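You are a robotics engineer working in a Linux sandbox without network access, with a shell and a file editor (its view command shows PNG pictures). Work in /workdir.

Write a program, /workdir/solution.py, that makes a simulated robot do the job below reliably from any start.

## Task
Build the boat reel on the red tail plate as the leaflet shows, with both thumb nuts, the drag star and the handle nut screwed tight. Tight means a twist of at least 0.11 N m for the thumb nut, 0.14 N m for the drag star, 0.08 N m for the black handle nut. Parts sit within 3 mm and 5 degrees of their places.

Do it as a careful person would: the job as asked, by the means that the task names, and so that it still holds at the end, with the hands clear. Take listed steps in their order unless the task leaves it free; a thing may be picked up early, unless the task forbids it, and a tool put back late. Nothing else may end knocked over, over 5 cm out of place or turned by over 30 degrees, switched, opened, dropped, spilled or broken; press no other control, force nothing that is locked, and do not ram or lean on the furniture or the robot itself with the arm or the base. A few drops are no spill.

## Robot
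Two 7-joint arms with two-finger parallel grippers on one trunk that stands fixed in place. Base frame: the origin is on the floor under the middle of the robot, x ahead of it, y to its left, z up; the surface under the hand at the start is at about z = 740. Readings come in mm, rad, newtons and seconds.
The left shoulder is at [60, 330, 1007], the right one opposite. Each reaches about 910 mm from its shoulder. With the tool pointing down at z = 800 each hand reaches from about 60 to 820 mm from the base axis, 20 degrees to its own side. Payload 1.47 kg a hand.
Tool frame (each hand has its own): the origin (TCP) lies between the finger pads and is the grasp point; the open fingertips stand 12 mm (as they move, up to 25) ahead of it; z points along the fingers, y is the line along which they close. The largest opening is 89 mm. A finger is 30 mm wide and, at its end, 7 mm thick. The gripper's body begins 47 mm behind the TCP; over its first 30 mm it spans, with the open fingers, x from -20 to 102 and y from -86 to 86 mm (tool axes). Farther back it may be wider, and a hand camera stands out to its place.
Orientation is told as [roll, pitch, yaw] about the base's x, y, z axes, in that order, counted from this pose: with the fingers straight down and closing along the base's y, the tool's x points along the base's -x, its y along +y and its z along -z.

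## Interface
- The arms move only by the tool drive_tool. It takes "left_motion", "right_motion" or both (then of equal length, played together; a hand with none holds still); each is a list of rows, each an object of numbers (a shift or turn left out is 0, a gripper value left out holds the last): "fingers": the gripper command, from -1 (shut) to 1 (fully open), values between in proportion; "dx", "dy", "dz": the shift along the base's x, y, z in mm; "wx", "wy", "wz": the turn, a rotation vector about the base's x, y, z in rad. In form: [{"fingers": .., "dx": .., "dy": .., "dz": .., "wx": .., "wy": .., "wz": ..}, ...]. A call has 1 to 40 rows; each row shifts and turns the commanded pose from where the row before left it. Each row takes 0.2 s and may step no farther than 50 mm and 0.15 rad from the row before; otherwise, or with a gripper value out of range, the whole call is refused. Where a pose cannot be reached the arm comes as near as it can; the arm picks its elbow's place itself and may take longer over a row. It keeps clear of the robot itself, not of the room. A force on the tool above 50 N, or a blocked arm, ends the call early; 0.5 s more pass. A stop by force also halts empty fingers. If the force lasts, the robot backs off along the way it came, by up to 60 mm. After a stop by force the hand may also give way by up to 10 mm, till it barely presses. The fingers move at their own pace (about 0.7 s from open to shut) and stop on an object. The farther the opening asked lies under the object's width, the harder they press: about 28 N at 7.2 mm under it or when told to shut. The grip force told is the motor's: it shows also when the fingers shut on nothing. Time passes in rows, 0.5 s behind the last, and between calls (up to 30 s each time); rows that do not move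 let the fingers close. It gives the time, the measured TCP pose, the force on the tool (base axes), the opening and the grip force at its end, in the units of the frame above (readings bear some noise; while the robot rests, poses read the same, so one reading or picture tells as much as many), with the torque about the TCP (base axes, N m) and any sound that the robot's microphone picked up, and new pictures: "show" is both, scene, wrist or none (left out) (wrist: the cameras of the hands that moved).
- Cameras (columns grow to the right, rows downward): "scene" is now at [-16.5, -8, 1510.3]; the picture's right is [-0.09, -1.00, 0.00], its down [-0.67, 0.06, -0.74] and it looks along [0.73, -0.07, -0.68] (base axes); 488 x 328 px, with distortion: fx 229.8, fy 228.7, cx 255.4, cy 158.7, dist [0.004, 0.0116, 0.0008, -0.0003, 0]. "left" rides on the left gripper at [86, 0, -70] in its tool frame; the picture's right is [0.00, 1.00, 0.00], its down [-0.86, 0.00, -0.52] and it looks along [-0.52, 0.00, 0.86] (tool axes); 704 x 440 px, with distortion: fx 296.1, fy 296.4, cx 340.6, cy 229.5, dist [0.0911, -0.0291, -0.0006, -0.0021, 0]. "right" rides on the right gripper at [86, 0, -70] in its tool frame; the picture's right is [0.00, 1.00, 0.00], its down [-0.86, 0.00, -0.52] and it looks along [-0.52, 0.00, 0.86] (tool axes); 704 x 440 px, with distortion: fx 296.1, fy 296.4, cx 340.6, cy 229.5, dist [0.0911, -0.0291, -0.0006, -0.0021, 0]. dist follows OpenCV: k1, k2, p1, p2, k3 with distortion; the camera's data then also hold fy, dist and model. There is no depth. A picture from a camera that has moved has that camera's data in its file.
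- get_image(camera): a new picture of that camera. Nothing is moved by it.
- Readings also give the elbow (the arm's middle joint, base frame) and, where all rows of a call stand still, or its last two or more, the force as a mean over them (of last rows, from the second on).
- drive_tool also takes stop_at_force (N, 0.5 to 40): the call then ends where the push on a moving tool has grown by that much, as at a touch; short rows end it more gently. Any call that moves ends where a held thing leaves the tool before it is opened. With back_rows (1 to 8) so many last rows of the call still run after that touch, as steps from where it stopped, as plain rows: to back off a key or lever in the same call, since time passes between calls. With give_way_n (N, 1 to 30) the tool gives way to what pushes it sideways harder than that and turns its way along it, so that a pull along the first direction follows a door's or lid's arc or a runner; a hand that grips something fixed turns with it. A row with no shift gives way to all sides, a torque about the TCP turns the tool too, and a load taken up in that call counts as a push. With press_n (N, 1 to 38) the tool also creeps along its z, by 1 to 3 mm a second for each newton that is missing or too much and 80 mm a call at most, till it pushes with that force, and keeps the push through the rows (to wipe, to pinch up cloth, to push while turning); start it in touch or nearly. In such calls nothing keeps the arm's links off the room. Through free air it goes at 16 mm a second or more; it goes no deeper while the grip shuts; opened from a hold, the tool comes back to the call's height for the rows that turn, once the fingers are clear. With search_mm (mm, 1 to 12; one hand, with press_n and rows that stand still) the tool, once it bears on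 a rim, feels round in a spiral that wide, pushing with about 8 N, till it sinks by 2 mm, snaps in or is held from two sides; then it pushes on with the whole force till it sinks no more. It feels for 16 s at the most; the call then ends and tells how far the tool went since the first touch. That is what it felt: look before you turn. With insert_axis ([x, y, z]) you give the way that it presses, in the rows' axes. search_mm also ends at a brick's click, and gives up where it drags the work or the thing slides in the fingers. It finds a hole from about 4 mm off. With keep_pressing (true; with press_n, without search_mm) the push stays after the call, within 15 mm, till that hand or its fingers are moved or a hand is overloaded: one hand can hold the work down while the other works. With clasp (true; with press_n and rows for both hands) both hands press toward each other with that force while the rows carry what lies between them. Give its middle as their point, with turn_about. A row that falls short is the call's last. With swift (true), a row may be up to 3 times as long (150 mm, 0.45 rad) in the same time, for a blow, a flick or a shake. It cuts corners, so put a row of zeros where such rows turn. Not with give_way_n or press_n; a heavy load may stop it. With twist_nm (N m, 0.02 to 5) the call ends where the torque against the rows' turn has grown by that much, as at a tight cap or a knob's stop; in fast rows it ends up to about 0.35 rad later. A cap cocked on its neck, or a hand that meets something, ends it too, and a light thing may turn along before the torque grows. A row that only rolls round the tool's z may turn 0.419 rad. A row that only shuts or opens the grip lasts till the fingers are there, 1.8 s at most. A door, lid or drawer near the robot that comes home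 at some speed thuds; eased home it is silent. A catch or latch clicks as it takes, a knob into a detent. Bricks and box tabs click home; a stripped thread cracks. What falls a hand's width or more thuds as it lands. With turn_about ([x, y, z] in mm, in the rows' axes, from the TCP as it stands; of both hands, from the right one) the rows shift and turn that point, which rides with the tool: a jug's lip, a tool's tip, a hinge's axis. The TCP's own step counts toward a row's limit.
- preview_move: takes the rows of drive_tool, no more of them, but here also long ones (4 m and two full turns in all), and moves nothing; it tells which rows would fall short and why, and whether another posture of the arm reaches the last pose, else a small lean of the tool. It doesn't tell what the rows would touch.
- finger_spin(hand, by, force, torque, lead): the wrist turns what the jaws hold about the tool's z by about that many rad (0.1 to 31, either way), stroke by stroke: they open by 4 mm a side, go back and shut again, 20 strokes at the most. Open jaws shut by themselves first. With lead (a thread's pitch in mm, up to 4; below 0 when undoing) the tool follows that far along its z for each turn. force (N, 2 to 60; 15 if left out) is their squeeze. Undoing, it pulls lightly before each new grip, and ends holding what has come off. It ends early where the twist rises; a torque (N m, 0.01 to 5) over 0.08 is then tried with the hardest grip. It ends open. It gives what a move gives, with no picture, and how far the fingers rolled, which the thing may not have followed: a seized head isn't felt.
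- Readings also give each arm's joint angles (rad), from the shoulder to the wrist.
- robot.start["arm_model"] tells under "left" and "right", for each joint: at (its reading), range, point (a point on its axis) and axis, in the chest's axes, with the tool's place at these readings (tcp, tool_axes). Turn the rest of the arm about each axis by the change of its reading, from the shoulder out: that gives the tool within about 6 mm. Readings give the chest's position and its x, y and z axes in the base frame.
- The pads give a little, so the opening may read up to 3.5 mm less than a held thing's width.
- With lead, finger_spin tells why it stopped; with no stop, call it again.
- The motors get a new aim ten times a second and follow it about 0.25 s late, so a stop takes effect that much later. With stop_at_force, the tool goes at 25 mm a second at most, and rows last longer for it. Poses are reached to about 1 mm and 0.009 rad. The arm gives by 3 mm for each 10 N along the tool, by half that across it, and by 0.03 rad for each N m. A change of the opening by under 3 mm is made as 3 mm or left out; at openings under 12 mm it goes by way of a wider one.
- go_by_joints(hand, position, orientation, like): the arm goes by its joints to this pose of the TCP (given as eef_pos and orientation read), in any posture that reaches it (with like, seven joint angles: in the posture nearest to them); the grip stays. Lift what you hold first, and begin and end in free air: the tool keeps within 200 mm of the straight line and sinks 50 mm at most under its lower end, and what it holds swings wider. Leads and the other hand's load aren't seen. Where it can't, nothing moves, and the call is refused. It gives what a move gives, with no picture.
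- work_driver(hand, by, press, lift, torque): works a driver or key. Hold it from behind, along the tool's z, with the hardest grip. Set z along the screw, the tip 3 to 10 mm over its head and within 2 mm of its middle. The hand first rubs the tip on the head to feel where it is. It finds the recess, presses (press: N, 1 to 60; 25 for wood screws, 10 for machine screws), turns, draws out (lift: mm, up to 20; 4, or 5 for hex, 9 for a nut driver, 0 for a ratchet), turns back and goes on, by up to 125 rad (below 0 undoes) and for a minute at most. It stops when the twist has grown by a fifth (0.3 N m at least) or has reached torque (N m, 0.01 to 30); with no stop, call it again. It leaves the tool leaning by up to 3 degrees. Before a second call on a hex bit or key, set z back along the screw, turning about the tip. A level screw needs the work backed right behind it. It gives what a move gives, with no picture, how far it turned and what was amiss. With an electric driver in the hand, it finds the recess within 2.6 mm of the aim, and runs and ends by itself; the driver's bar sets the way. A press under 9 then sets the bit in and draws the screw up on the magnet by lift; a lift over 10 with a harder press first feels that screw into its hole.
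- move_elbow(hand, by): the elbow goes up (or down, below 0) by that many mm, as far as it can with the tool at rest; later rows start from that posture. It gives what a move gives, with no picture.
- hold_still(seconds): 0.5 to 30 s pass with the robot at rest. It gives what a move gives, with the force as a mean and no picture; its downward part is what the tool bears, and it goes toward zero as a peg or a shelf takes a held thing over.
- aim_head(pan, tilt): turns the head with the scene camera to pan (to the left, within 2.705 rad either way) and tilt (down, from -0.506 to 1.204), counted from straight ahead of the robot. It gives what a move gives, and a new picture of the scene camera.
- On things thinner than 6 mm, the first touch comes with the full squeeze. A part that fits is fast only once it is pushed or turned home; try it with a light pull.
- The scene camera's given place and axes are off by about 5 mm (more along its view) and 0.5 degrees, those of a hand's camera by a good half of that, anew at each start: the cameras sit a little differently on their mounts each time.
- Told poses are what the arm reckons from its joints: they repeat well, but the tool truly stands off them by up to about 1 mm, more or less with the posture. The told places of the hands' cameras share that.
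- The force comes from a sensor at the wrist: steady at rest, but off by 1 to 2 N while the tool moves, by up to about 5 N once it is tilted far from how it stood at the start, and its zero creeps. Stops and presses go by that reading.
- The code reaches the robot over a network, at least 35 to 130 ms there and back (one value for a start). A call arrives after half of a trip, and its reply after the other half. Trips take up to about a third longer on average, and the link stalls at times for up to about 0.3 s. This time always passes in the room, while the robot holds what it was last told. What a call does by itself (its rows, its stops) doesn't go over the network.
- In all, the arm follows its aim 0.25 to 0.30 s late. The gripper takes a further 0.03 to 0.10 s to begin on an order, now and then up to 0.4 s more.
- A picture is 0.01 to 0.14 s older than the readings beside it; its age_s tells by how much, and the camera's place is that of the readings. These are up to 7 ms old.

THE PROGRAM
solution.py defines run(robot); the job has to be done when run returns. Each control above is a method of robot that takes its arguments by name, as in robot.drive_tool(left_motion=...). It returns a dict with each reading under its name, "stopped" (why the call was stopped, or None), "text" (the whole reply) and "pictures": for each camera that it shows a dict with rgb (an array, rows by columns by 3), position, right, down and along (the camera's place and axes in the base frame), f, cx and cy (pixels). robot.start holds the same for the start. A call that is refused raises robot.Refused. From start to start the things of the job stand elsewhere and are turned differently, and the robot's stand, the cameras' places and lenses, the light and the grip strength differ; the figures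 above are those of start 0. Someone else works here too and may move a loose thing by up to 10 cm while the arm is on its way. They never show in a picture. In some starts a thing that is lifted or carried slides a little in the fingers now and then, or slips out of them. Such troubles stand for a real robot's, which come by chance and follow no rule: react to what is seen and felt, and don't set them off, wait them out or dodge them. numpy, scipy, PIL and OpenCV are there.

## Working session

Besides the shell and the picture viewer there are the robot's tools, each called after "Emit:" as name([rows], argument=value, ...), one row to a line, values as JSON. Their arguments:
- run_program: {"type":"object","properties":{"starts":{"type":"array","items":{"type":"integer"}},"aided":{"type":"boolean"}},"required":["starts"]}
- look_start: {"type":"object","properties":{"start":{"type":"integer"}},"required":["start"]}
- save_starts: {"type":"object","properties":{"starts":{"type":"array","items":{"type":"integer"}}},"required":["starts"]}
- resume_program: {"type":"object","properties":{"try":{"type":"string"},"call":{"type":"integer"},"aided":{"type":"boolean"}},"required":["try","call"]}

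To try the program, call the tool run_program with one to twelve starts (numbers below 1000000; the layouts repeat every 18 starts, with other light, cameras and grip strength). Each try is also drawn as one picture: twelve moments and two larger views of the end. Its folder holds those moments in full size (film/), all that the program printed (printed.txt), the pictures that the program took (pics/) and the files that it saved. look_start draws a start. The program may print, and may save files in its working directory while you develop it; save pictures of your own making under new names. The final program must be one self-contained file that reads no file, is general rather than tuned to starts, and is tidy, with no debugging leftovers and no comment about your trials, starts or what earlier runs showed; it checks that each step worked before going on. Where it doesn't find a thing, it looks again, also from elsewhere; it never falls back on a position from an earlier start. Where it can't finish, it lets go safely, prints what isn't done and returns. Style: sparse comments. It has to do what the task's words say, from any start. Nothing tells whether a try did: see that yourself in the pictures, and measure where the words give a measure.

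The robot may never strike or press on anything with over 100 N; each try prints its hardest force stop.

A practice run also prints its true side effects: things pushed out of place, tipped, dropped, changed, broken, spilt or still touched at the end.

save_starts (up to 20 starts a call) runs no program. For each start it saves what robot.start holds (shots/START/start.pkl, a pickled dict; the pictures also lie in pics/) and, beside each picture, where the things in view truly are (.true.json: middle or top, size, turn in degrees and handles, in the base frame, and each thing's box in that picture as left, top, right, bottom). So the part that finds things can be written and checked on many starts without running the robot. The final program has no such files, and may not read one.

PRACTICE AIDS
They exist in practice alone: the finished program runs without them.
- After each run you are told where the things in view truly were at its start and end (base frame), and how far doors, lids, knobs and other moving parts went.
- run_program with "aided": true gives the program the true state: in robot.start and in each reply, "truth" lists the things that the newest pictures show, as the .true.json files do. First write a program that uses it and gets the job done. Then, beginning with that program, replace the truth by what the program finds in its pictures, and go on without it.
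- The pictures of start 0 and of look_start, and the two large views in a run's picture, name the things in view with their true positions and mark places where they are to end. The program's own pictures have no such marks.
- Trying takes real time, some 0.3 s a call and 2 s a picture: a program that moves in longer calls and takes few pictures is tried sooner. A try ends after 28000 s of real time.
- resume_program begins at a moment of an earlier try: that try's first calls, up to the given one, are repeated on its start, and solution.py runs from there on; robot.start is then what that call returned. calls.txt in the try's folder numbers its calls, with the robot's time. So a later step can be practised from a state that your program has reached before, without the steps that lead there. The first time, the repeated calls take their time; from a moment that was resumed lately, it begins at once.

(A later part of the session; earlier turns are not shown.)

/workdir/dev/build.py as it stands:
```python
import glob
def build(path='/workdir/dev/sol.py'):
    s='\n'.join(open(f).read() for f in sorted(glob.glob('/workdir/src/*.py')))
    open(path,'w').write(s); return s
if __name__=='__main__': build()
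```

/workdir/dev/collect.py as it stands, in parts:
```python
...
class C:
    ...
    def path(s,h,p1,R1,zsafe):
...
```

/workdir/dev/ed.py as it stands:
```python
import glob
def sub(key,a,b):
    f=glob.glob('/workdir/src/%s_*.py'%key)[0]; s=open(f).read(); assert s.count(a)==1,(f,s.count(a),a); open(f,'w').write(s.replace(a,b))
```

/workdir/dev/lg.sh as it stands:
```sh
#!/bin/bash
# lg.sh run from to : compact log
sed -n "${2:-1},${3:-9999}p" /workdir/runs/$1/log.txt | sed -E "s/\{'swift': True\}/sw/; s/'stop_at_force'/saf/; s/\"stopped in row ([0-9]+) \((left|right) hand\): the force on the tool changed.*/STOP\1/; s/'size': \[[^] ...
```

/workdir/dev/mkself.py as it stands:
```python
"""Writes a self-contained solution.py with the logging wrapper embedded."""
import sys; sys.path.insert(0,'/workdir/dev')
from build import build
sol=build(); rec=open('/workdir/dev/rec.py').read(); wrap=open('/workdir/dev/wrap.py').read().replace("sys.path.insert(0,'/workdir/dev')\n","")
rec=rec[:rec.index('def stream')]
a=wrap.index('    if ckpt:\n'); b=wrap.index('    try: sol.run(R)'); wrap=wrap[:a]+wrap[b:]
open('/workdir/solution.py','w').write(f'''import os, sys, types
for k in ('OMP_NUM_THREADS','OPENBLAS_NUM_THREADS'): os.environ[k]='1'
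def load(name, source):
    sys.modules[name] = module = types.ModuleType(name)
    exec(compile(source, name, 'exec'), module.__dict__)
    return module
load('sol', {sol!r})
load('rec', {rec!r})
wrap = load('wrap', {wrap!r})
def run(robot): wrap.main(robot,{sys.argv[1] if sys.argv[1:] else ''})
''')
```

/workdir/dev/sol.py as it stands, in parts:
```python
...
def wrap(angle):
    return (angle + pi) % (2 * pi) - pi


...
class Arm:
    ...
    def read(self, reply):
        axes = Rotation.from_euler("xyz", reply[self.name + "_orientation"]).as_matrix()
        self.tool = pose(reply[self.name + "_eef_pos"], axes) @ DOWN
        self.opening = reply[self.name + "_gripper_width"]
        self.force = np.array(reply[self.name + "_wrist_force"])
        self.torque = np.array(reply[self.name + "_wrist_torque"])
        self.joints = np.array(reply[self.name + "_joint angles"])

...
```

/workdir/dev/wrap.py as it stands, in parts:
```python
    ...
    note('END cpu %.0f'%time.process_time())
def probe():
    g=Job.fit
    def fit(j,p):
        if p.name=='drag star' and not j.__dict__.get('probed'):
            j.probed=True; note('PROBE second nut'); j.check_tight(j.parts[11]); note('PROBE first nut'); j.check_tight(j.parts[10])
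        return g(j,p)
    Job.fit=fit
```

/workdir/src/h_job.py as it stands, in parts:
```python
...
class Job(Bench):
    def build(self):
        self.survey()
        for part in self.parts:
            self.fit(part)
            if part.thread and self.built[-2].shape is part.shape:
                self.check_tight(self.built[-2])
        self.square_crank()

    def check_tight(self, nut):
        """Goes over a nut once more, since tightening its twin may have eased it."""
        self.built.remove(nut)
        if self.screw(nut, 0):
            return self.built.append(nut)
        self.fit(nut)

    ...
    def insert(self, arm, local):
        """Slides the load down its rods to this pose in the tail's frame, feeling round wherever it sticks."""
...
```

Emit:
run_program(starts=[59,68], aided=true)

```text
start 59: the program ran to its end; ended at 201 s after 96 calls; force stops 0; side effects: none; picture: runs/025_start59/film.png
truly, at the start (base frame, mm): yellow spool middle [489.0, 335.0, 768.0], turned -134.0 degrees; frame pillar middle [488.0, 144.0, 762.0], turned -88.0 degrees; frame pillar middle [695.0, 87.0, 774.0], turned -76.0 degrees; reel foot middle [479.0, 203.0, 762.0], turned 41.0 degrees; bridge plate middle [656.0, 270.0, 794.0], turned -90.0 degrees; steel pinion middle [691.0, -23.0, 746.0], turned 121.0 degrees; brass main gear middle [744.0, 14.0, 744.0], turned -65.0 degrees; black drag washer middle [542.0, -190.0, 760.0], turned -90.0 degrees; brass spacer middle [599.0, -444.0, 755.0], turned 98.0 degrees; red side cover middle [629.0, -217.0, 767.0], turned 1.0 degrees; crank handle middle [645.0, -395.0, 769.0], turned -90.0 degrees; thumb nut middle [430.0, -191.0, 745.0], turned 89.0 degrees; thumb nut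 middle [669.0, -469.0, 745.0], turned 21.0 degrees; drag star middle [704.0, -324.0, 756.0], turned 21.0 degrees; black handle nut middle [498.0, -376.0, 748.0], turned -54.0 degrees; frame board middle [610.0, 195.0, 758.0], turned -90.0 degrees
truly, at the end (base frame, mm): yellow spool middle [489.0, 335.0, 768.0], turned -134.0 degrees; frame pillar middle [488.0, 144.0, 762.0], turned -88.0 degrees; frame pillar middle [695.0, 87.0, 774.0], turned -76.0 degrees; reel foot middle [479.0, 203.0, 762.0], turned 41.0 degrees; bridge plate middle [656.0, 270.0, 794.0], turned -90.0 degrees; steel pinion middle [691.0, -23.0, 746.0], turned 121.0 degrees; brass main gear middle [744.0, 14.0, 744.0], turned -65.0 degrees; black drag washer middle [542.0, -190.0, 760.0], turned -90.0 degrees; red side cover middle [629.0, -217.0, 767.0], turned 1.0 degrees; crank handle middle [645.0, -395.0, 769.0], turned -90.0 degrees; thumb nut middle [629.0, -50.0, 839.0], turned 94.0 degrees; thumb nut middle [669.0, -469.0, 745.0], turned 21.0 degrees; drag star middle [704.0, -324.0, 756.0], turned 21.0 degrees; black handle nut middle [498.0, -376.0, 748.0], turned -54.0 degrees; tail plate middle [590.0, -56.0, 797.0], turned -90.0 degrees; reel jig middle [590.0, -50.0, 751.0], turned -90.0 degrees

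start 68: the program ran to its end; ended at 204 s after 102 calls; force stops 0; side effects: none; picture: runs/025_start68/film.png
truly, at the start (base frame, mm): yellow spool middle [461.0, 114.0, 761.0], turned -10.0 degrees; frame pillar middle [682.0, 142.0, 774.0], turned 163.0 degrees; frame pillar middle [656.0, 348.0, 762.0], turned 55.0 degrees; reel foot middle [550.0, 359.0, 762.0], turned -2.0 degrees; bridge plate middle [656.0, 270.0, 794.0], turned -90.0 degrees; steel pinion middle [740.0, 229.0, 746.0], turned -19.0 degrees; brass main gear middle [746.0, 129.0, 744.0], turned 162.0 degrees; black drag washer middle [542.0, -190.0, 760.0], turned -90.0 degrees; brass spacer middle [482.0, -322.0, 749.0], turned -93.0 degrees; red side cover middle [654.0, -217.0, 767.0], turned -90.0 degrees; crank handle middle [645.0, -395.0, 769.0], turned -90.0 degrees; thumb nut middle [481.0, -109.0, 745.0], turned -135.0 degrees; thumb nut middle [753.0, -294.0, 745.0], turned 166.0 degrees; drag star middle [726.0, -39.0, 744.0], turned -128.0 degrees; black handle nut middle [544.0, -452.0, 748.0], turned -143.0 degrees; tail plate middle [590.0, -56.0, 797.0], turned -90.0 degrees
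truly, at the end (base frame, mm): yellow spool middle [461.0, 114.0, 761.0], turned -10.0 degrees; frame pillar middle [682.0, 142.0, 774.0], turned 163.0 degrees; reel foot middle [550.0, 359.0, 762.0], turned -2.0 degrees; bridge plate middle [656.0, 270.0, 794.0], turned -90.0 degrees; steel pinion middle [740.0, 229.0, 746.0], turned -19.0 degrees; brass main gear middle [746.0, 129.0, 744.0], turned 162.0 degrees; black drag washer middle [542.0, -190.0, 760.0], turned -90.0 degrees; brass spacer middle [482.0, -322.0, 749.0], turned -93.0 degrees; red side cover middle [654.0, -217.0, 767.0], turned -90.0 degrees; crank handle middle [645.0, -395.0, 769.0], turned -90.0 degrees; thumb nut middle [629.0, -50.0, 839.0], turned -130.0 degrees; thumb nut middle [753.0, -294.0, 745.0], turned 166.0 degrees; drag star middle [726.0, -39.0, 744.0], turned -128.0 degrees; tail plate middle [590.0, -56.0, 797.0], turned -90.0 degrees; reel jig middle [590.0, -50.0, 751.0], turned -90.0 degrees; leaflet middle [894.0, -28.0, 873.0], turned -91.0 degrees
```

```bash
cd /workdir; for s in 59 68; do echo == $s; cut -c1-110 runs/025_start$s/exp.txt | sed -E 's/ F \[.*\] w/ w/' | tail -14; done
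```

```text
== 59
run t87 h134.1 z862.1 n-1282 836.0 M0.01 w18.0 g20 
run t96 h134.0 z861.7 n-1455 836.0 M0.03 w18.0 g21 
run t105 h134.0 z861.7 n-1626 835.0 M0.01 w17.5 g21 
run t114 h133.9 z862.1 n-1798 835.0 M-0.01 w18.0 g20 
run t122 h133.8 z862.1 n-1970 835.0 M-0.01 w17.5 g21 
run t136 h134.9 z862.2 n-2141 834.0 M-0.04 w18.0 g21 ['stopped in row 30 (right hand): the 
slow t148 h146.1 z862.1 n-2160 834.0 M0.07 w17.5 g21 
slow t160 h146.0 z861.7 n-2160 834.0 M0.09 w17.5 g21 
slow t173 h146.0 z860.3 n-2160 834.0 M0.10 w17.5 g21 
loose t179 h197.3 z861.5 n-2135 834.0 M-0.02 w18.0 g22 
stair t185 h242.0 z860.7 n-2141 834.0 M-0.04 w18.0 g20 ['stopped in row 3 (right hand): th
stair t189 h241.2 z861.0 n-2147 834.0 M0.00 w18.0 g21 ['stopped in row 4 (right hand): the 
stair t194 h241.7 z861.4 n-2152 834.0 M-0.03 w17.5 g21 ['stopped in row 3 (right hand): the
stair t200 h235.8 z861.4 n-2154 834.0 M-0.02 w18.0 g21 ['stopped in row 6 (right hand): the
== 68
run t94 h134.1 z861.7 n-1282 836.0 M0.01 w18.0 g28 
run t102 h133.8 z861.6 n-1454 836.0 M0.00 w17.7 g28 
run t112 h134.0 z861.9 n-1626 835.0 M-0.01 w17.7 g28 
run t120 h134.0 z861.7 n-1799 835.0 M-0.01 w18.0 g28 
run t128 h134.1 z861.8 n-1970 834.0 M-0.01 w17.7 g28 
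run t140 h134.3 z861.8 n-2142 834.0 M0.03 w18.0 g28 ['stopped in row 30 (right hand): the 
slow t152 h146.1 z860.7 n-2160 834.0 M0.12 w17.7 g29 
slow t165 h146.3 z860.8 n-2160 834.0 M0.11 w17.7 g27 
slow t177 h146.1 z860.8 n-2160 834.0 M0.12 w17.7 g28 
loose t183 h196.9 z862.1 n-2129 834.0 M0.01 w17.7 g27 
stair t189 h234.6 z861.8 n-2141 834.0 M-0.04 w17.7 g28 ['stopped in row 6 (right hand): the
stair t194 h240.6 z860.8 n-2150 834.0 M-0.03 w18.0 g27 ['stopped in row 4 (right hand): the
stair t198 h244.5 z860.8 n-2152 834.0 M-0.06 w17.7 g28 ['stopped in row 3 (right hand): the
stair t203 h241.9 z861.3 n-2154 834.0 M-0.06 w17.7 g28 ['stopped in row 3 (right hand): the
```

```bash
cd /workdir; python3 - <<'EOF'
import sys; sys.path.insert(0,'dev')
from ed import sub
sub('h','''            if part.thread and self.built[-2].shape is part.shape:
                self.check_tight(self.built[-2])
''','''            twins = [p for p in self.built if p.shape is THUMB_NUT]
            if part in twins[1:]:
                for nut in twins:
                    self.check_tight(nut)
''')
EOF
sed -n 8,28p src/h_job.py; ls -la runs/019_start*/log.pkl runs/022_start*/log.pkl 2>/dev/null | head; head -5 runs/025_start59/calls.txt; df -h /workdir | tail -1; free -m | head -2; nproc
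for s in 19 24 28 29 30 31 33 34 43 44; do grep -h "^# CRANK" runs/019_start$s/log.txt | cut -c1-14 | tr '\n' ' '; echo; done
```

```text
class Job(Bench):
    def build(self):
        self.survey()
        for part in self.parts:
            self.fit(part)
            twins = [p for p in self.built if p.shape is THUMB_NUT]
            if part in twins[1:]:
                for nut in twins:
                    self.check_tight(nut)
        self.square_crank()

    def check_tight(self, nut):
        """Goes over a nut once more, since tightening its twin may have eased it."""
        self.built.remove(nut)
        if self.screw(nut, 0):
            return self.built.append(nut)
        self.fit(nut)

    def fit(self, part):
        """Puts a part in its place, however often it has to be found and taken anew."""
1 3.2 s drive_tool
2 6.4 s drive_tool
3 9.0 s drive_tool
4 10.2 s drive_tool
5 12.0 s drive_tool
/dev/vda        252G  2.3G   79G   3% /
               total        used        free      shared  buff/cache   available
Mem:            3984         335        3621          13         248        3649
2
# CRANK 106.2  # CRANK 89.8 5 # CRANK 52.9 6 # CRANK 29.1 6 # CRANK 11.7 6 # CRANK 8.3 6s 
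# CRANK 6.1 6s # CRANK 2.3 6s 
# CRANK 0.4 6s 
# CRANK 1.8 5s 
# CRANK -14.3  # CRANK -1.3 5 
# CRANK -0.7 5 
# CRANK 10.5 5 # CRANK 0.9 5s 
# CRANK -0.7 6 
# CRANK -21.7  # CRANK 0.7 5s 
# CRANK 141.1  # CRANK 116.3  # CRANK 100.7  # CRANK 75.9 6 # CRANK 52.9 6 # CRANK 29.7 6 
```

```bash
cd /workdir; for r in 019_start30 019_start43 024_start59; do echo == $r; n=$(grep -n "^# CRANK" runs/$r/log.txt | head -1 | cut -d: -f1); dev/lg.sh $r $n $((n+12)) 190; done; n=$(grep -n "0.05 0.1  590.4" runs/024_start59/log.txt | head -1 | cut -d: -f1); dev/lg.sh 024_start59 $((n-3)) $((n+30)) 170 | grep -v "^# stroke"
```

```text
== 019_start30
# CRANK -14.3 5s [629.4 -117.5 875.4] t0 y-15 TRUE d[0.6 -2.5 0.6] t1 y-15 z858 [640.4 -97.3 752.7] y-0.2 TRUE 641 -99 y-1 z752
545 1256.2 handle_nut  sw r[590.0 -120.0 939.8|0 0 3.137] F[-0.3 0.8 0.2] M[-0.12 -0.06 0.03] w70.1 g0 
546 1259.2 handle_nut  {saf: 4} r[589.7 -120.0 905.1|0 0 3.135] F[-0.3 0.2 0.4] M[-0.01 -0.05 0.04] w70.1 g0 
547 1260.4 handle_nut   r[589.7 -119.9 905.4|0 0 3.135] F[-0.6 0.3 0.6] M[-0.01 -0.03 0.04] w16.6 g0 
548 1261.4 handle_nut   r[589.8 -120.1 904.6|0 0 3.135] F[-0.1 0.3 0.2] M[-0.04 -0.04 0.03] w39.7 g0 
549 1263.2 handle_nut   r[589.4 -120.0 939.7|0 0 3.135] F[-0.4 0.6 0.3] M[-0.07 -0.07 0.03] w39.7 g0 
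# STROKES ('right', '225 deg', '[640 -120 897 ln0 sp558 ro1.7]')
550 1266.1 handle_nut  sw r[641.0 -119.2 915.6|0 0 -1.064] F[-0.3 0.7 0.4] M[-0.09 -0.05 0.04] w26.9 g0 
# REEL [641.0 -98.0 752.7] y-0.2 TRUE 641 -99 y-1 z752
551 1268.8 handle_nut  {saf: 4} r[641.2 -120.6 897.6|0 0 -1.064] F[-0.6 0.6 0.5] M[-0.09 -0.11 0.04] w26.9 g0 
552 1269.8 handle_nut   r[640.4 -121.1 897.5|0 0 -1.064] F[-2.8 -0.7 1.1] M[-0.10 -0.03 0.04] w18.2 g28 
553 1270.7 handle_nut  {'swift': False, 'twist_nm': 0.09} r[639.9 -121.8 897.2|0 0 -1.078] F[-0.7 0.2 0.2] M[-0.08 -0.06 -0.08] w17.9 g28 ['stopped in row 2 (right hand): the torque grew by 
# stroke 0.01/3.92 0.05 0.09 STOP 640.7 -121.1 F -0.7 0.2 0.2
== 019_start43
# CRANK -21.7 6s [631.1 -117.2 874.7] t0 y-22 TRUE d[-0.1 -1.8 1.3] t1 y-22 z858 [641.8 -98.5 752.0] y-0.6 TRUE 640 -100 y-1 z752
614 1380.3 handle_nut  sw r[590.4 -120.2 938.2|0 0 3.135] F[-0.2 -0.3 -0.1] M[0.06 -0.03 -0.02] w69.9 g0 
615 1383.3 handle_nut  {saf: 4} r[590.7 -120.9 903.4|0 0 3.133] F[-0.1 -0.1 0.1] M[0.04 -0.02 -0.02] w69.9 g0 
616 1384.5 handle_nut   r[590.7 -120.8 903.7|0 0 3.133] F[-0.7 0.1 0.4] M[0.04 -0.02 -0.01] w17.2 g1 
617 1385.5 handle_nut   r[590.7 -120.9 903.6|0 0 3.133] F[-0.2 -0.2 0.1] M[0.04 -0.03 -0.02] w39.9 g0 
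618 1387.3 handle_nut   r[590.0 -120.3 938.5|0 0 3.133] F[0.0 -0.3 0.0] M[0.05 0.00 -0.02] w39.9 g0 
# STROKES ('right', '225 deg', '[642 -121 896 ln0 sp559 ro1.7]')
619 1390.3 handle_nut  sw r[641.4 -121.4 914.4|0 0 -1.060] F[-0.1 -0.2 -0.1] M[0.04 -0.01 -0.02] w26.9 g0 
# REEL [641.6 -98.5 752.0] y-0.6 TRUE 640 -100 y-1 z752
620 1393.0 handle_nut  {saf: 4} r[641.7 -121.1 895.7|0 0 -1.060] F[-0.1 -0.1 0.5] M[0.02 0.00 -0.02] w26.9 g0 
621 1394.1 handle_nut   r[641.0 -121.5 895.8|0 0 -1.060] F[-2.5 -1.5 0.8] M[0.03 -0.05 0.00] w18.1 g28 
622 1395.0 handle_nut  {'swift': False, 'twist_nm': 0.09} r[640.6 -121.9 895.4|0 0 -1.077] F[-1.6 -0.9 0.0] M[0.02 0.03 -0.13] w18.1 g28 ['stopped in row 2 (right hand): the torque grew by t
# stroke 0.02/3.93 0.05 0.09 STOP 641.2 -121.6 F -1.6 -0.9 0.0
== 024_start59
# CRANK -8.1 5s [578.9 -69.5 875.3] t0 y-8 TRUE d[0.1 -1.5 0.7] t1 y-9 z858 [590.1 -48.1 752.5] y-0.4 TRUE 590 -49 y-1 z752
683 1454.8 handle_nut  sw l[539.2 -71.1 938.9|0 0 3.136] F[1.0 -0.8 -0.6] M[0.13 0.17 0.03] w70.0 g0 
684 1457.7 handle_nut  {saf: 4} l[539.4 -71.2 903.7|0 0 3.135] F[0.6 -0.6 -0.5] M[0.11 0.11 0.04] w70.0 g0 
685 1458.9 handle_nut   l[539.3 -71.2 903.7|0 0 3.136] F[0.5 -0.7 -0.7] M[0.13 0.10 0.03] w17.2 g0 
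686 1459.9 handle_nut   l[539.3 -71.2 903.7|0 0 3.135] F[0.5 -0.7 -1.0] M[0.12 0.08 0.03] w40.0 g0 
687 1461.7 handle_nut   l[539.0 -71.2 939.0|0 0 3.135] F[0.3 -0.9 -0.6] M[0.15 0.06 0.03] w40.0 g0 
688 1464.4 handle_nut  sw l[557.5 -12.3 962.5|0.532 -0.311 -2.542] F[0.4 -0.5 -0.5] M[0.04 0.05 0.00] w88.8 g0 
689 1468.2 handle_nut  sw l[545.1 -137.1 934.7|-0.515 -0.319 1.750] F[0.4 -1.2 -0.2] M[0.17 0.05 0.12] w88.8 g0 
# REEL [589.5 -48.3 752.5] y-0.5 TRUE 590 -49 y-1 z752
# CRANK -1.1 5s [578.0 -71.0 875.2] t0 y-2 TRUE d[1.0 -1.0 0.8] t1 y-2 z858 [589.5 -48.3 752.5] y-0.5 TRUE 590 -49 y-1 z752
690 1474.9 handle_nut  sw l[540.1 461.1 980.1|0 0 -3.136] F[0.1 -0.8 -0.4] M[0.13 0.03 0.02] w88.8 g0 
# END cpu 121
662 1402.7 handle_nut   l[590.4 -71.8 900.1|0 0 -2.101] F[1.6 -1.3 -0.2] M[0.12 0.07 0.04] w18.5 g22 
663 1411.3 handle_nut  {'swift': False, 'twist_nm': 0.1} l[590.3 -72.4 900.3|0 0 2.194] F[1.5 -3.1 -0.3] M[0.04 0.11 0.02] w18.5 g21 
664 1420.6 handle_nut  {'swift': False, 'twist_nm': 0.1} l[589.8 -71.9 900.2|0 0 0.267] F[0.6 -1.9 -1.6] M[-0.01 0.11 0.01] w18.5 g21 
665 1422.4 handle_nut   l[590.0 -71.7 900.9|0 0 0.267] F[0.9 -0.9 -0.8] M[0.15 0.13 0.03] w26.5 g0 
666 1425.6 handle_nut  sw l[590.1 -71.9 900.7|0 0 -2.096] F[1.1 -0.6 -0.4] M[0.11 0.19 0.04] w26.5 g0 
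667 1426.6 handle_nut   l[590.4 -72.2 900.7|0 0 -2.092] F[1.2 -0.3 -0.3] M[0.12 0.16 0.04] w18.5 g21 
668 1428.3 handle_nut  {'swift': False, 'twist_nm': 0.1} l[590.4 -72.2 900.7|0 0 -2.300] F[0.7 -0.6 -0.7] M[0.09 0.12 0.01] w18.0 g21 ['stopped in row 6 (left hand): the 
669 1429.3 handle_nut   l[590.4 -72.2 900.7|0 0 -2.300] F[1.0 -0.3 -0.6] M[0.06 0.15 0.04] w27.2 g0 
670 1430.4 handle_nut  sw l[590.4 -72.2 900.7|0 0 -2.300] F[1.0 -0.7 -0.6] M[0.12 0.17 0.04] w27.2 g0 
671 1431.4 handle_nut   l[590.4 -72.2 900.7|0 0 -2.300] F[0.7 -0.6 -0.7] M[0.12 0.11 0.03] w18.0 g21 
672 1432.6 handle_nut  {'swift': False} l[590.4 -72.2 900.7|0 0 -2.382] F[0.8 -0.8 -0.3] M[0.15 0.13 0.03] w18.0 g21 
673 1433.8 handle_nut  {'swift': False} l[590.4 -72.2 900.7|0 0 -2.457] F[0.8 -0.8 -0.3] M[0.12 0.13 0.18] w18.5 g20 
674 1435.0 handle_nut  {'swift': False} l[590.6 -72.1 900.7|0 0 -2.541] F[1.0 -0.9 -0.6] M[0.14 0.10 0.16] w18.5 g21 
675 1436.2 handle_nut  {'swift': False} l[590.6 -72.2 900.7|0 0 -2.620] F[1.0 -0.8 -0.4] M[0.13 0.11 0.13] w18.5 g21 
676 1437.4 handle_nut  {'swift': False} l[590.1 -72.5 900.7|0 0 -2.698] F[0.3 -0.3 -0.8] M[0.09 0.08 0.14] w18.5 g21 
677 1438.6 handle_nut  {'swift': False} l[590.3 -72.4 900.7|0 0 -2.773] F[0.7 -1.0 -0.9] M[0.12 0.10 0.18] w18.0 g21 
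678 1439.8 handle_nut  {'swift': False} l[590.6 -72.3 900.7|0 0 -2.855] F[0.8 -0.7 -0.5] M[0.09 0.12 0.21] w18.5 g21 
# TIGHTEN 0.55 rad 0.170
679 1440.8 handle_nut   l[590.6 -72.3 900.6|0 0 -2.864] F[0.8 -0.3 -0.2] M[0.06 0.12 0.03] w26.5 g0 
680 1442.3 handle_nut   l[590.4 -72.5 928.5|0 0 -2.866] F[1.0 -0.6 -0.5] M[0.10 0.16 0.02] w26.5 g0 
# SCREWED True [590.2 -71.2 876.9] t0 y-164 TRUE d[-0.2 -1.8 7.1] t0 y15 z876
681 1444.7 handle_nut  sw l[546.3 -44.8 957.6|0.525 -0.328 -2.538] F[0.6 -0.4 -0.5] M[0.03 0.08 -0.02] w88.8 g0 
682 1449.0 handle_nut  sw l[508.3 -96.7 900.6|-0.617 -0.447 1.805] F[0.5 -1.1 -0.2] M[0.16 0.06 0.15] w88.8 g0 
# REEL [590.1 -48.1 752.5] y-0.4 TRUE 590 -49 y-1 z752
# CRANK -8.1 5s [578.9 -69.5 875.3] t0 y-8 TRUE d[0.1 -1.5 0.7] t1 y-9 z858 [590.1 -48.1 752.5] y-0.4 TRUE 590 -49 y-1 z752
```

```bash
cd /workdir; python3 - <<'EOF'
s=open('dev/wrap.py').read(); open('dev/wrap.py','w').write(s[:s.index('def probe():')])
EOF
python3 dev/mkself.py; python3 -c "import solution"; rm -rf dev/src_026; cp -r src dev/src_026; python3 -m pyflakes dev/sol.py 2>&1 | head
```

```text
python3.13: No module named pyflakes
```

Emit:
run_program(starts=[76,78,80,81,82,83,84,85,87,88])

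```text
start 76: the program ran to its end; ended at 1514 s after 699 calls; force stops 0; side effects: none; picture: runs/026_start76/film.png
truly, at the start (base frame, mm): yellow spool middle [583.0, 131.0, 773.0], turned -4.0 degrees; frame pillar middle [523.0, 121.0, 762.0], turned 58.0 degrees; frame pillar middle [764.0, 42.0, 762.0], turned 1.0 degrees; reel foot middle [553.0, 286.0, 759.0], turned -180.0 degrees; bridge plate middle [706.0, 320.0, 794.0], turned -90.0 degrees; steel pinion middle [801.0, 354.0, 746.0], turned -156.0 degrees; brass main gear middle [873.0, 315.0, 744.0], turned 102.0 degrees; black drag washer middle [592.0, -140.0, 760.0], turned -90.0 degrees; brass spacer middle [545.0, -275.0, 755.0], turned 151.0 degrees; red side cover middle [708.0, -193.0, 767.0], turned 21.0 degrees; crank handle middle [695.0, -345.0, 769.0], turned -90.0 degrees; thumb nut middle [741.0, -386.0, 749.0], turned -180.0 degrees; thumb nut middle [683.0, -399.0, 745.0], turned 61.0 degrees; drag star middle [478.0, -94.0, 744.0], turned 166.0 degrees; black handle nut middle [522.0, -409.0, 748.0], turned 83.0 degrees; frame board middle [660.0, 245.0, 758.0], turned -90.0 degrees
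truly, at the end (base frame, mm): yellow spool middle [640.0, -2.0, 787.0], turned 4.0 degrees; frame pillar middle [601.0, -1.0, 788.0], turned 101.0 degrees; reel foot middle [641.0, 36.0, 788.0], turned -91.0 degrees; bridge plate middle [641.0, -1.0, 844.0], turned -91.0 degrees; brass spacer middle [640.0, -24.0, 836.0], turned 75.0 degrees; red side cover middle [640.0, -1.0, 829.0], turned -90.0 degrees; crank handle middle [629.0, -24.0, 876.0], turned -91.0 degrees; thumb nut middle [679.0, -2.0, 839.0], turned 156.0 degrees; thumb nut middle [601.0, -1.0, 839.0], turned 39.0 degrees; drag star middle [638.0, -25.0, 851.0], turned -156.0 degrees; black handle nut middle [640.0, -24.0, 877.0], turned -144.0 degrees; frame board middle [660.0, 245.0, 758.0], turned -90.0 degrees; drive board middle [660.0, -245.0, 751.0], turned -90.0 degrees
The reel is built.

start 78: the program ran to its end; ended at 1389 s after 647 calls; force stops 0; side effects: none; picture: runs/026_start78/film.png
truly, at the start (base frame, mm): yellow spool middle [556.0, 417.0, 761.0], turned 136.0 degrees; frame pillar middle [633.0, 154.0, 774.0], turned 12.0 degrees; frame pillar middle [535.0, 56.0, 762.0], turned 140.0 degrees; reel foot middle [522.0, 290.0, 762.0], turned -130.0 degrees; bridge plate middle [706.0, 320.0, 794.0], turned -90.0 degrees; steel pinion middle [793.0, 77.0, 746.0], turned 179.0 degrees; brass main gear middle [726.0, 199.0, 756.0], turned -23.0 degrees; black drag washer middle [592.0, -140.0, 760.0], turned -90.0 degrees; brass spacer middle [771.0, 16.0, 750.0], turned 33.0 degrees; red side cover middle [704.0, -167.0, 767.0], turned -90.0 degrees; crank handle middle [695.0, -345.0, 769.0], turned -90.0 degrees; thumb nut middle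 [519.0, -199.0, 745.0], turned 111.0 degrees; thumb nut middle [607.0, -425.0, 745.0], turned 141.0 degrees; drag star middle [605.0, -265.0, 756.0], turned 18.0 degrees; black handle nut middle [786.0, -90.0, 748.0], turned -95.0 degrees; tail plate middle [640.0, -6.0, 797.0], turned -90.0 degrees
truly, at the end (base frame, mm): yellow spool middle [641.0, -1.0, 787.0], turned 114.0 degrees; reel foot middle [641.0, 37.0, 788.0], turned -91.0 degrees; bridge plate middle [641.0, 0.0, 844.0], turned -90.0 degrees; red side cover middle [641.0, 0.0, 829.0], turned -91.0 degrees; crank handle middle [630.0, -23.0, 876.0], turned -91.0 degrees; thumb nut middle [601.0, 0.0, 839.0], turned 180.0 degrees; thumb nut middle [679.0, -1.0, 839.0], turned 150.0 degrees; drag star middle [642.0, -22.0, 851.0], turned 59.0 degrees; black handle nut middle [641.0, -24.0, 877.0], turned 0.0 degrees; frame board middle [660.0, 245.0, 758.0], turned -90.0 degrees; drive board middle [660.0, -246.0, 751.0], turned -90.0 degrees
The reel is built.

start 80: the program ran to its end; ended at 1473 s after 674 calls; force stops 0; side effects: none; picture: runs/026_start80/film.png
truly, at the start (base frame, mm): yellow spool middle [547.0, 512.0, 761.0], turned 87.0 degrees; frame pillar middle [685.0, 95.0, 762.0], turned -114.0 degrees; frame pillar middle [731.0, 183.0, 762.0], turned 127.0 degrees; reel foot middle [476.0, 449.0, 762.0], turned 165.0 degrees; bridge plate middle [656.0, 420.0, 794.0], turned -90.0 degrees; steel pinion middle [482.0, 544.0, 746.0], turned 20.0 degrees; brass main gear middle [707.0, 276.0, 756.0], turned 30.0 degrees; black drag washer middle [542.0, -40.0, 760.0], turned -90.0 degrees; brass spacer middle [554.0, -317.0, 750.0], turned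 -151.0 degrees; red side cover middle [752.0, -183.0, 761.0], turned -91.0 degrees; crank handle middle [645.0, -245.0, 769.0], turned -90.0 degrees; thumb nut middle [730.0, 95.0, 745.0], turned 55.0 degrees; thumb nut middle [468.0, -153.0, 745.0], turned 175.0 degrees; drag star middle [790.0, -299.0, 744.0], turned 74.0 degrees; black handle nut middle [460.0, 0.0, 748.0], turned 35.0 degrees; frame board middle [610.0, 345.0, 758.0], turned -90.0 degrees
truly, at the end (base frame, mm): yellow spool middle [590.0, 101.0, 787.0], turned 59.0 degrees; frame pillar middle [552.0, 102.0, 788.0], turned -119.0 degrees; frame pillar middle [629.0, 101.0, 788.0], turned -130.0 degrees; reel foot middle [591.0, 138.0, 788.0], turned -91.0 degrees; bridge plate middle [591.0, 101.0, 844.0], turned -90.0 degrees; brass spacer middle [591.0, 77.0, 836.0], turned -106.0 degrees; red side cover middle [591.0, 101.0, 829.0], turned -91.0 degrees; crank handle middle [579.0, 78.0, 876.0], turned -91.0 degrees; thumb nut middle [551.0, 101.0, 839.0], turned 7.0 degrees; thumb nut middle [629.0, 100.0, 839.0], turned -87.0 degrees; drag star middle [589.0, 80.0, 851.0], turned 118.0 degrees; black handle nut middle [590.0, 78.0, 877.0], turned 68.0 degrees; frame board middle [610.0, 345.0, 758.0], turned -90.0 degrees; drive board middle [610.0, -145.0, 751.0], turned -90.0 degrees; tail plate middle [590.0, 95.0, 797.0], turned -91.0 degrees; reel jig middle [590.0, 100.0, 751.0], turned -90.0 degrees
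The reel is built.

start 81: the program ran to its end; ended at 1551 s after 685 calls; force stops 0; side effects: none; picture: runs/026_start81/film.png
truly, at the start (base frame, mm): yellow spool middle [551.0, 94.0, 761.0], turned -43.0 degrees; frame pillar middle [706.0, 94.0, 774.0], turned -178.0 degrees; frame pillar middle [719.0, 38.0, 762.0], turned 88.0 degrees; reel foot middle [625.0, 262.0, 774.0], turned 45.0 degrees; bridge plate middle [756.0, 270.0, 794.0], turned -90.0 degrees; brass main gear middle [813.0, -96.0, 744.0], turned -55.0 degrees; black drag washer middle [642.0, -190.0, 760.0], turned -90.0 degrees; brass spacer middle [549.0, -192.0, 750.0], turned 47.0 degrees; red side cover middle [754.0, -217.0, 767.0], turned -90.0 degrees; crank handle middle [745.0, -395.0, 769.0], turned -90.0 degrees; thumb nut middle [681.0, -488.0, 745.0], turned 115.0 degrees; thumb nut middle [723.0, -439.0, 749.0], turned -175.0 degrees; drag star middle [914.0, -301.0, 744.0], turned -82.0 degrees; black handle nut middle [578.0, -330.0, 748.0], turned -170.0 degrees; drive board middle [710.0, -295.0, 751.0], turned -90.0 degrees; tail plate middle [690.0, -56.0, 797.0], turned -90.0 degrees
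truly, at the end (base frame, mm): yellow spool middle [691.0, -50.0, 787.0], turned 14.0 degrees; red side cover middle [691.0, -49.0, 829.0], turned -91.0 degrees; crank handle middle [680.0, -72.0, 876.0], turned -91.0 degrees; drag star middle [693.0, -72.0, 851.0], turned 22.0 degrees; black handle nut middle [691.0, -72.0, 877.0], turned 56.0 degrees; drive board middle [710.0, -295.0, 751.0], turned -90.0 degrees; frame board middle [710.0, 195.0, 758.0], turned -90.0 degrees
The reel is built.

start 82: the program ran to its end; ended at 1428 s after 638 calls; force stops 0; side effects: none; picture: runs/026_start82/film.png
truly, at the start (base frame, mm): yellow spool middle [443.0, 51.0, 761.0], turned 59.0 degrees; frame pillar middle [498.0, 349.0, 762.0], turned 126.0 degrees; frame pillar middle [473.0, 296.0, 762.0], turned 140.0 degrees; reel foot middle [622.0, 140.0, 774.0], turned -149.0 degrees; bridge plate middle [656.0, 270.0, 794.0], turned -90.0 degrees; steel pinion middle [429.0, 125.0, 746.0], turned 166.0 degrees; brass main gear middle [666.0, 404.0, 744.0], turned -28.0 degrees; black drag washer middle [542.0, -190.0, 760.0], turned -90.0 degrees; brass spacer middle [693.0, -330.0, 762.0], turned -31.0 degrees; red side cover middle [635.0, -199.0, 767.0], turned -172.0 degrees; crank handle middle [645.0, -395.0, 769.0], turned -90.0 degrees; thumb nut middle [560.0, -346.0, 757.0], turned -79.0 degrees; thumb nut middle [582.0, -481.0, 745.0], turned -81.0 degrees; drag star middle [704.0, -461.0, 744.0], turned -14.0 degrees; black handle nut middle [477.0, -237.0, 748.0], turned -173.0 degrees; drive board middle [610.0, -295.0, 751.0], turned -90.0 degrees
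truly, at the end (base frame, mm): yellow spool middle [590.0, -49.0, 787.0], turned 75.0 degrees; frame pillar middle [551.0, -50.0, 788.0], turned 144.0 degrees; frame pillar middle [630.0, -50.0, 788.0], turned 145.0 degrees; reel foot middle [591.0, -12.0, 788.0], turned -90.0 degrees; bridge plate middle [590.0, -49.0, 844.0], turned -90.0 degrees; brass spacer middle [590.0, -73.0, 836.0], turned -13.0 degrees; red side cover middle [590.0, -49.0, 829.0], turned -91.0 degrees; crank handle middle [579.0, -72.0, 876.0], turned -92.0 degrees; thumb nut middle [551.0, -49.0, 839.0], turned -39.0 degrees; thumb nut middle [629.0, -50.0, 839.0], turned 6.0 degrees; drag star middle [588.0, -71.0, 851.0], turned 152.0 degrees; black handle nut middle [590.0, -72.0, 877.0], turned -102.0 degrees; drive board middle [610.0, -295.0, 751.0], turned -90.0 degrees; frame board middle [610.0, 195.0, 758.0], turned -90.0 degrees
The reel is built.

start 83: the program ran to its end; ended at 1357 s after 618 calls; force stops 0; side effects: none; picture: runs/026_start83/film.png
truly, at the start (base frame, mm): yellow spool middle [613.0, 87.0, 773.0], turned -19.0 degrees; frame pillar middle [465.0, 317.0, 762.0], turned 52.0 degrees; frame pillar middle [726.0, 200.0, 762.0], turned -107.0 degrees; reel foot middle [551.0, 311.0, 774.0], turned 83.0 degrees; bridge plate middle [656.0, 270.0, 794.0], turned -90.0 degrees; steel pinion middle [746.0, -17.0, 746.0], turned -45.0 degrees; brass main gear middle [437.0, 150.0, 744.0], turned -137.0 degrees; black drag washer middle [542.0, -190.0, 760.0], turned -90.0 degrees; brass spacer middle [486.0, -136.0, 750.0], turned 98.0 degrees; red side cover middle [570.0, -488.0, 755.0], turned -56.0 degrees; crank handle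 middle [645.0, -395.0, 769.0], turned -90.0 degrees; thumb nut middle [404.0, -182.0, 745.0], turned -14.0 degrees; thumb nut middle [611.0, -250.0, 757.0], turned 91.0 degrees; drag star middle [496.0, -304.0, 750.0], turned 96.0 degrees; black handle nut middle [669.0, -344.0, 760.0], turned -63.0 degrees; drive board middle [610.0, -295.0, 751.0], turned -90.0 degrees
truly, at the end (base frame, mm): yellow spool middle [591.0, -50.0, 787.0], turned -15.0 degrees; frame pillar middle [552.0, -50.0, 788.0], turned 87.0 degrees; reel foot middle [592.0, -12.0, 788.0], turned -91.0 degrees; bridge plate middle [591.0, -49.0, 844.0], turned -91.0 degrees; red side cover middle [591.0, -50.0, 829.0], turned -91.0 degrees; crank handle middle [580.0, -72.0, 876.0], turned -91.0 degrees; thumb nut middle [552.0, -49.0, 839.0], turned 19.0 degrees; thumb nut middle [630.0, -51.0, 839.0], turned 29.0 degrees; drag star middle [590.0, -75.0, 851.0], turned -117.0 degrees; black handle nut middle [591.0, -73.0, 877.0], turned 80.0 degrees; drive board middle [610.0, -295.0, 751.0], turned -90.0 degrees; frame board middle [610.0, 195.0, 758.0], turned -90.0 degrees
The reel is built.

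start 84: the program ran to its end; ended at 1416 s after 646 calls; force stops 0; side effects: none; picture: runs/026_start84/film.png
truly, at the start (base frame, mm): yellow spool middle [545.0, 74.0, 761.0], turned 169.0 degrees; frame pillar middle [686.0, 56.0, 774.0], turned 86.0 degrees; frame pillar middle [707.0, 13.0, 774.0], turned -93.0 degrees; reel foot middle [618.0, 29.0, 774.0], turned -153.0 degrees; bridge plate middle [723.0, 208.0, 794.0], turned -90.0 degrees; steel pinion middle [516.0, 3.0, 746.0], turned 119.0 degrees; brass main gear middle [492.0, 211.0, 744.0], turned -31.0 degrees; black drag washer middle [592.0, -240.0, 760.0], turned -90.0 degrees; brass spacer middle [780.0, -340.0, 750.0], turned -161.0 degrees; red side cover middle [715.0, -243.0, 767.0], turned 92.0 degrees; crank handle middle [695.0, -445.0, 769.0], turned -90.0 degrees; thumb nut middle [506.0, -59.0, 745.0], turned -180.0 degrees; thumb nut middle [541.0, -373.0, 745.0], turned 97.0 degrees; drag star middle [499.0, -150.0, 744.0], turned -17.0 degrees; black handle nut middle [790.0, -456.0, 748.0], turned -112.0 degrees; tail plate middle [640.0, -106.0, 797.0], turned -90.0 degrees
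truly, at the end (base frame, mm): yellow spool middle [641.0, -99.0, 787.0], turned 154.0 degrees; frame pillar middle [602.0, -99.0, 788.0], turned -124.0 degrees; reel foot middle [642.0, -62.0, 788.0], turned -91.0 degrees; steel pinion middle [641.0, -99.0, 820.0], turned -169.0 degrees; brass main gear middle [641.0, -123.0, 818.0], turned 5.0 degrees; red side cover middle [641.0, -99.0, 829.0], turned -91.0 degrees; crank handle middle [630.0, -123.0, 876.0], turned -89.0 degrees; thumb nut middle [602.0, -99.0, 839.0], turned 130.0 degrees; drag star middle [643.0, -123.0, 851.0], turned 3.0 degrees; black handle nut middle [641.0, -123.0, 877.0], turned 3.0 degrees; drive board middle [660.0, -346.0, 751.0], turned -90.0 degrees; frame board middle [677.0, 133.0, 758.0], turned -90.0 degrees; tail plate middle [641.0, -106.0, 797.0], turned -91.0 degrees; reel jig middle [640.0, -100.0, 751.0], turned -90.0 degrees
The reel is built.

start 85: the program ran to its end; ended at 1521 s after 667 calls; force stops 0; side effects: none; picture: runs/026_start85/film.png
truly, at the start (base frame, mm): yellow spool middle [599.0, 66.0, 773.0], turned 90.0 degrees; frame pillar middle [466.0, 107.0, 762.0], turned -180.0 degrees; frame pillar middle [481.0, -99.0, 762.0], turned 10.0 degrees; reel foot middle [490.0, 35.0, 748.0], turned -78.0 degrees; bridge plate middle [662.0, 265.0, 794.0], turned -89.0 degrees; steel pinion middle [744.0, 22.0, 746.0], turned 134.0 degrees; brass main gear middle [456.0, 243.0, 744.0], turned -5.0 degrees; black drag washer middle [542.0, -190.0, 760.0], turned -90.0 degrees; brass spacer middle [469.0, -259.0, 750.0], turned -146.0 degrees; red side cover middle [654.0, -217.0, 767.0], turned -90.0 degrees; crank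 handle middle [645.0, -395.0, 769.0], turned -90.0 degrees; thumb nut middle [464.0, -322.0, 745.0], turned 162.0 degrees; thumb nut middle [811.0, -329.0, 745.0], turned -176.0 degrees; drag star middle [675.0, -333.0, 756.0], turned 11.0 degrees; black handle nut middle [625.0, -499.0, 748.0], turned 57.0 degrees; drive board middle [610.0, -295.0, 751.0], turned -90.0 degrees
truly, at the end (base frame, mm): yellow spool middle [590.0, -50.0, 787.0], turned 107.0 degrees; frame pillar middle [552.0, -50.0, 788.0], turned 89.0 degrees; reel foot middle [592.0, -12.0, 788.0], turned -91.0 degrees; bridge plate middle [591.0, -50.0, 844.0], turned -90.0 degrees; red side cover middle [591.0, -50.0, 829.0], turned -91.0 degrees; crank handle middle [580.0, -73.0, 876.0], turned -90.0 degrees; thumb nut middle [630.0, -51.0, 839.0], turned 159.0 degrees; thumb nut middle [552.0, -49.0, 839.0], turned 150.0 degrees; drag star middle [590.0, -71.0, 851.0], turned 104.0 degrees; black handle nut middle [591.0, -73.0, 877.0], turned 118.0 degrees; drive board middle [610.0, -295.0, 751.0], turned -90.0 degrees; frame board middle [618.0, 189.0, 758.0], turned -89.0 degrees
The reel is built.

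start 87: the program ran to its end; ended at 1502 s after 674 calls; force stops 0; side effects: none; picture: runs/026_start87/film.png
truly, at the start (base frame, mm): yellow spool middle [510.0, 45.0, 761.0], turned -164.0 degrees; frame pillar middle [660.0, 495.0, 762.0], turned 89.0 degrees; frame pillar middle [528.0, 275.0, 762.0], turned 180.0 degrees; reel foot middle [498.0, 210.0, 762.0], turned -133.0 degrees; bridge plate middle [728.0, 424.0, 794.0], turned -94.0 degrees; steel pinion middle [686.0, 196.0, 746.0], turned -173.0 degrees; brass main gear middle [769.0, 72.0, 744.0], turned -43.0 degrees; black drag washer middle [594.0, -34.0, 760.0], turned -88.0 degrees; brass spacer middle [655.0, -340.0, 750.0], turned 70.0 degrees; red side cover middle [559.0, -303.0, 761.0], turned -8.0 degrees; crank handle middle [703.0, -236.0, 769.0], turned -88.0 degrees; thumb nut middle [696.0, -75.0, 757.0], turned 58.0 degrees; thumb nut middle [709.0, -38.0, 757.0], turned 139.0 degrees; drag star middle [424.0, 2.0, 744.0], turned 104.0 degrees; black handle nut middle [532.0, -152.0, 748.0], turned -145.0 degrees; tail plate middle [640.0, 94.0, 797.0], turned -90.0 degrees
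truly, at the end (base frame, mm): yellow spool middle [640.0, 101.0, 787.0], turned 142.0 degrees; frame pillar middle [679.0, 100.0, 788.0], turned 71.0 degrees; frame pillar middle [602.0, 101.0, 788.0], turned -179.0 degrees; bridge plate middle [641.0, 101.0, 844.0], turned -90.0 degrees; brass spacer middle [640.0, 78.0, 836.0], turned 56.0 degrees; red side cover middle [641.0, 101.0, 829.0], turned -91.0 degrees; crank handle middle [630.0, 78.0, 876.0], turned -92.0 degrees; thumb nut middle [601.0, 101.0, 839.0], turned 53.0 degrees; thumb nut middle [679.0, 101.0, 839.0], turned 139.0 degrees; drag star middle [638.0, 78.0, 851.0], turned 171.0 degrees; black handle nut middle [640.0, 78.0, 877.0], turned -55.0 degrees; frame board middle [678.0, 352.0, 758.0], turned -94.0 degrees; drive board middle [665.0, -137.0, 751.0], turned -88.0 degrees; tail plate middle [640.0, 95.0, 797.0], turned -91.0 degrees; reel jig middle [640.0, 100.0, 751.0], turned -90.0 degrees
The reel is built.

start 88: the program ran to its end; ended at 1638 s after 769 calls; force stops 0; side effects: none; picture: runs/026_start88/film.png
truly, at the start (base frame, mm): yellow spool middle [524.0, 524.0, 761.0], turned -121.0 degrees; frame pillar middle [580.0, 305.0, 774.0], turned 14.0 degrees; frame pillar middle [474.0, 208.0, 762.0], turned 142.0 degrees; reel foot middle [474.0, 318.0, 762.0], turned -90.0 degrees; bridge plate middle [656.0, 420.0, 794.0], turned -90.0 degrees; steel pinion middle [663.0, 235.0, 758.0], turned 155.0 degrees; brass main gear middle [821.0, 361.0, 744.0], turned 89.0 degrees; black drag washer middle [542.0, -40.0, 760.0], turned -90.0 degrees; brass spacer middle [707.0, 145.0, 750.0], turned 178.0 degrees; red side cover middle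 [671.0, -50.0, 767.0], turned 92.0 degrees; crank handle middle [645.0, -245.0, 769.0], turned -90.0 degrees; thumb nut middle [486.0, 163.0, 745.0], turned -136.0 degrees; thumb nut middle [469.0, -94.0, 745.0], turned -172.0 degrees; drag star middle [718.0, -183.0, 754.0], turned -132.0 degrees; black handle nut middle [497.0, -335.0, 748.0], turned -99.0 degrees; tail plate middle [590.0, 94.0, 797.0], turned -90.0 degrees
truly, at the end (base frame, mm): yellow spool middle [590.0, 101.0, 787.0], turned 135.0 degrees; frame pillar middle [629.0, 100.0, 788.0], turned 56.0 degrees; frame pillar middle [551.0, 101.0, 788.0], turned 108.0 degrees; reel foot middle [591.0, 137.0, 788.0], turned -91.0 degrees; bridge plate middle [591.0, 101.0, 844.0], turned -90.0 degrees; brass spacer middle [591.0, 77.0, 836.0], turned -168.0 degrees; red side cover middle [591.0, 101.0, 829.0], turned -91.0 degrees; crank handle middle [580.0, 77.0, 876.0], turned -91.0 degrees; thumb nut middle [551.0, 101.0, 839.0], turned -43.0 degrees; thumb nut middle [629.0, 100.0, 839.0], turned 117.0 degrees; drag star middle [592.0, 76.0, 851.0], turned -33.0 degrees; black handle nut middle [591.0, 77.0, 877.0], turned 113.0 degrees; frame board middle [609.0, 346.0, 758.0], turned -90.0 degrees; drive board middle [610.0, -145.0, 751.0], turned -90.0 degrees; tail plate middle [590.0, 94.0, 797.0], turned -91.0 degrees; reel jig middle [590.0, 100.0, 751.0], turned -90.0 degrees
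The reel is built.
```

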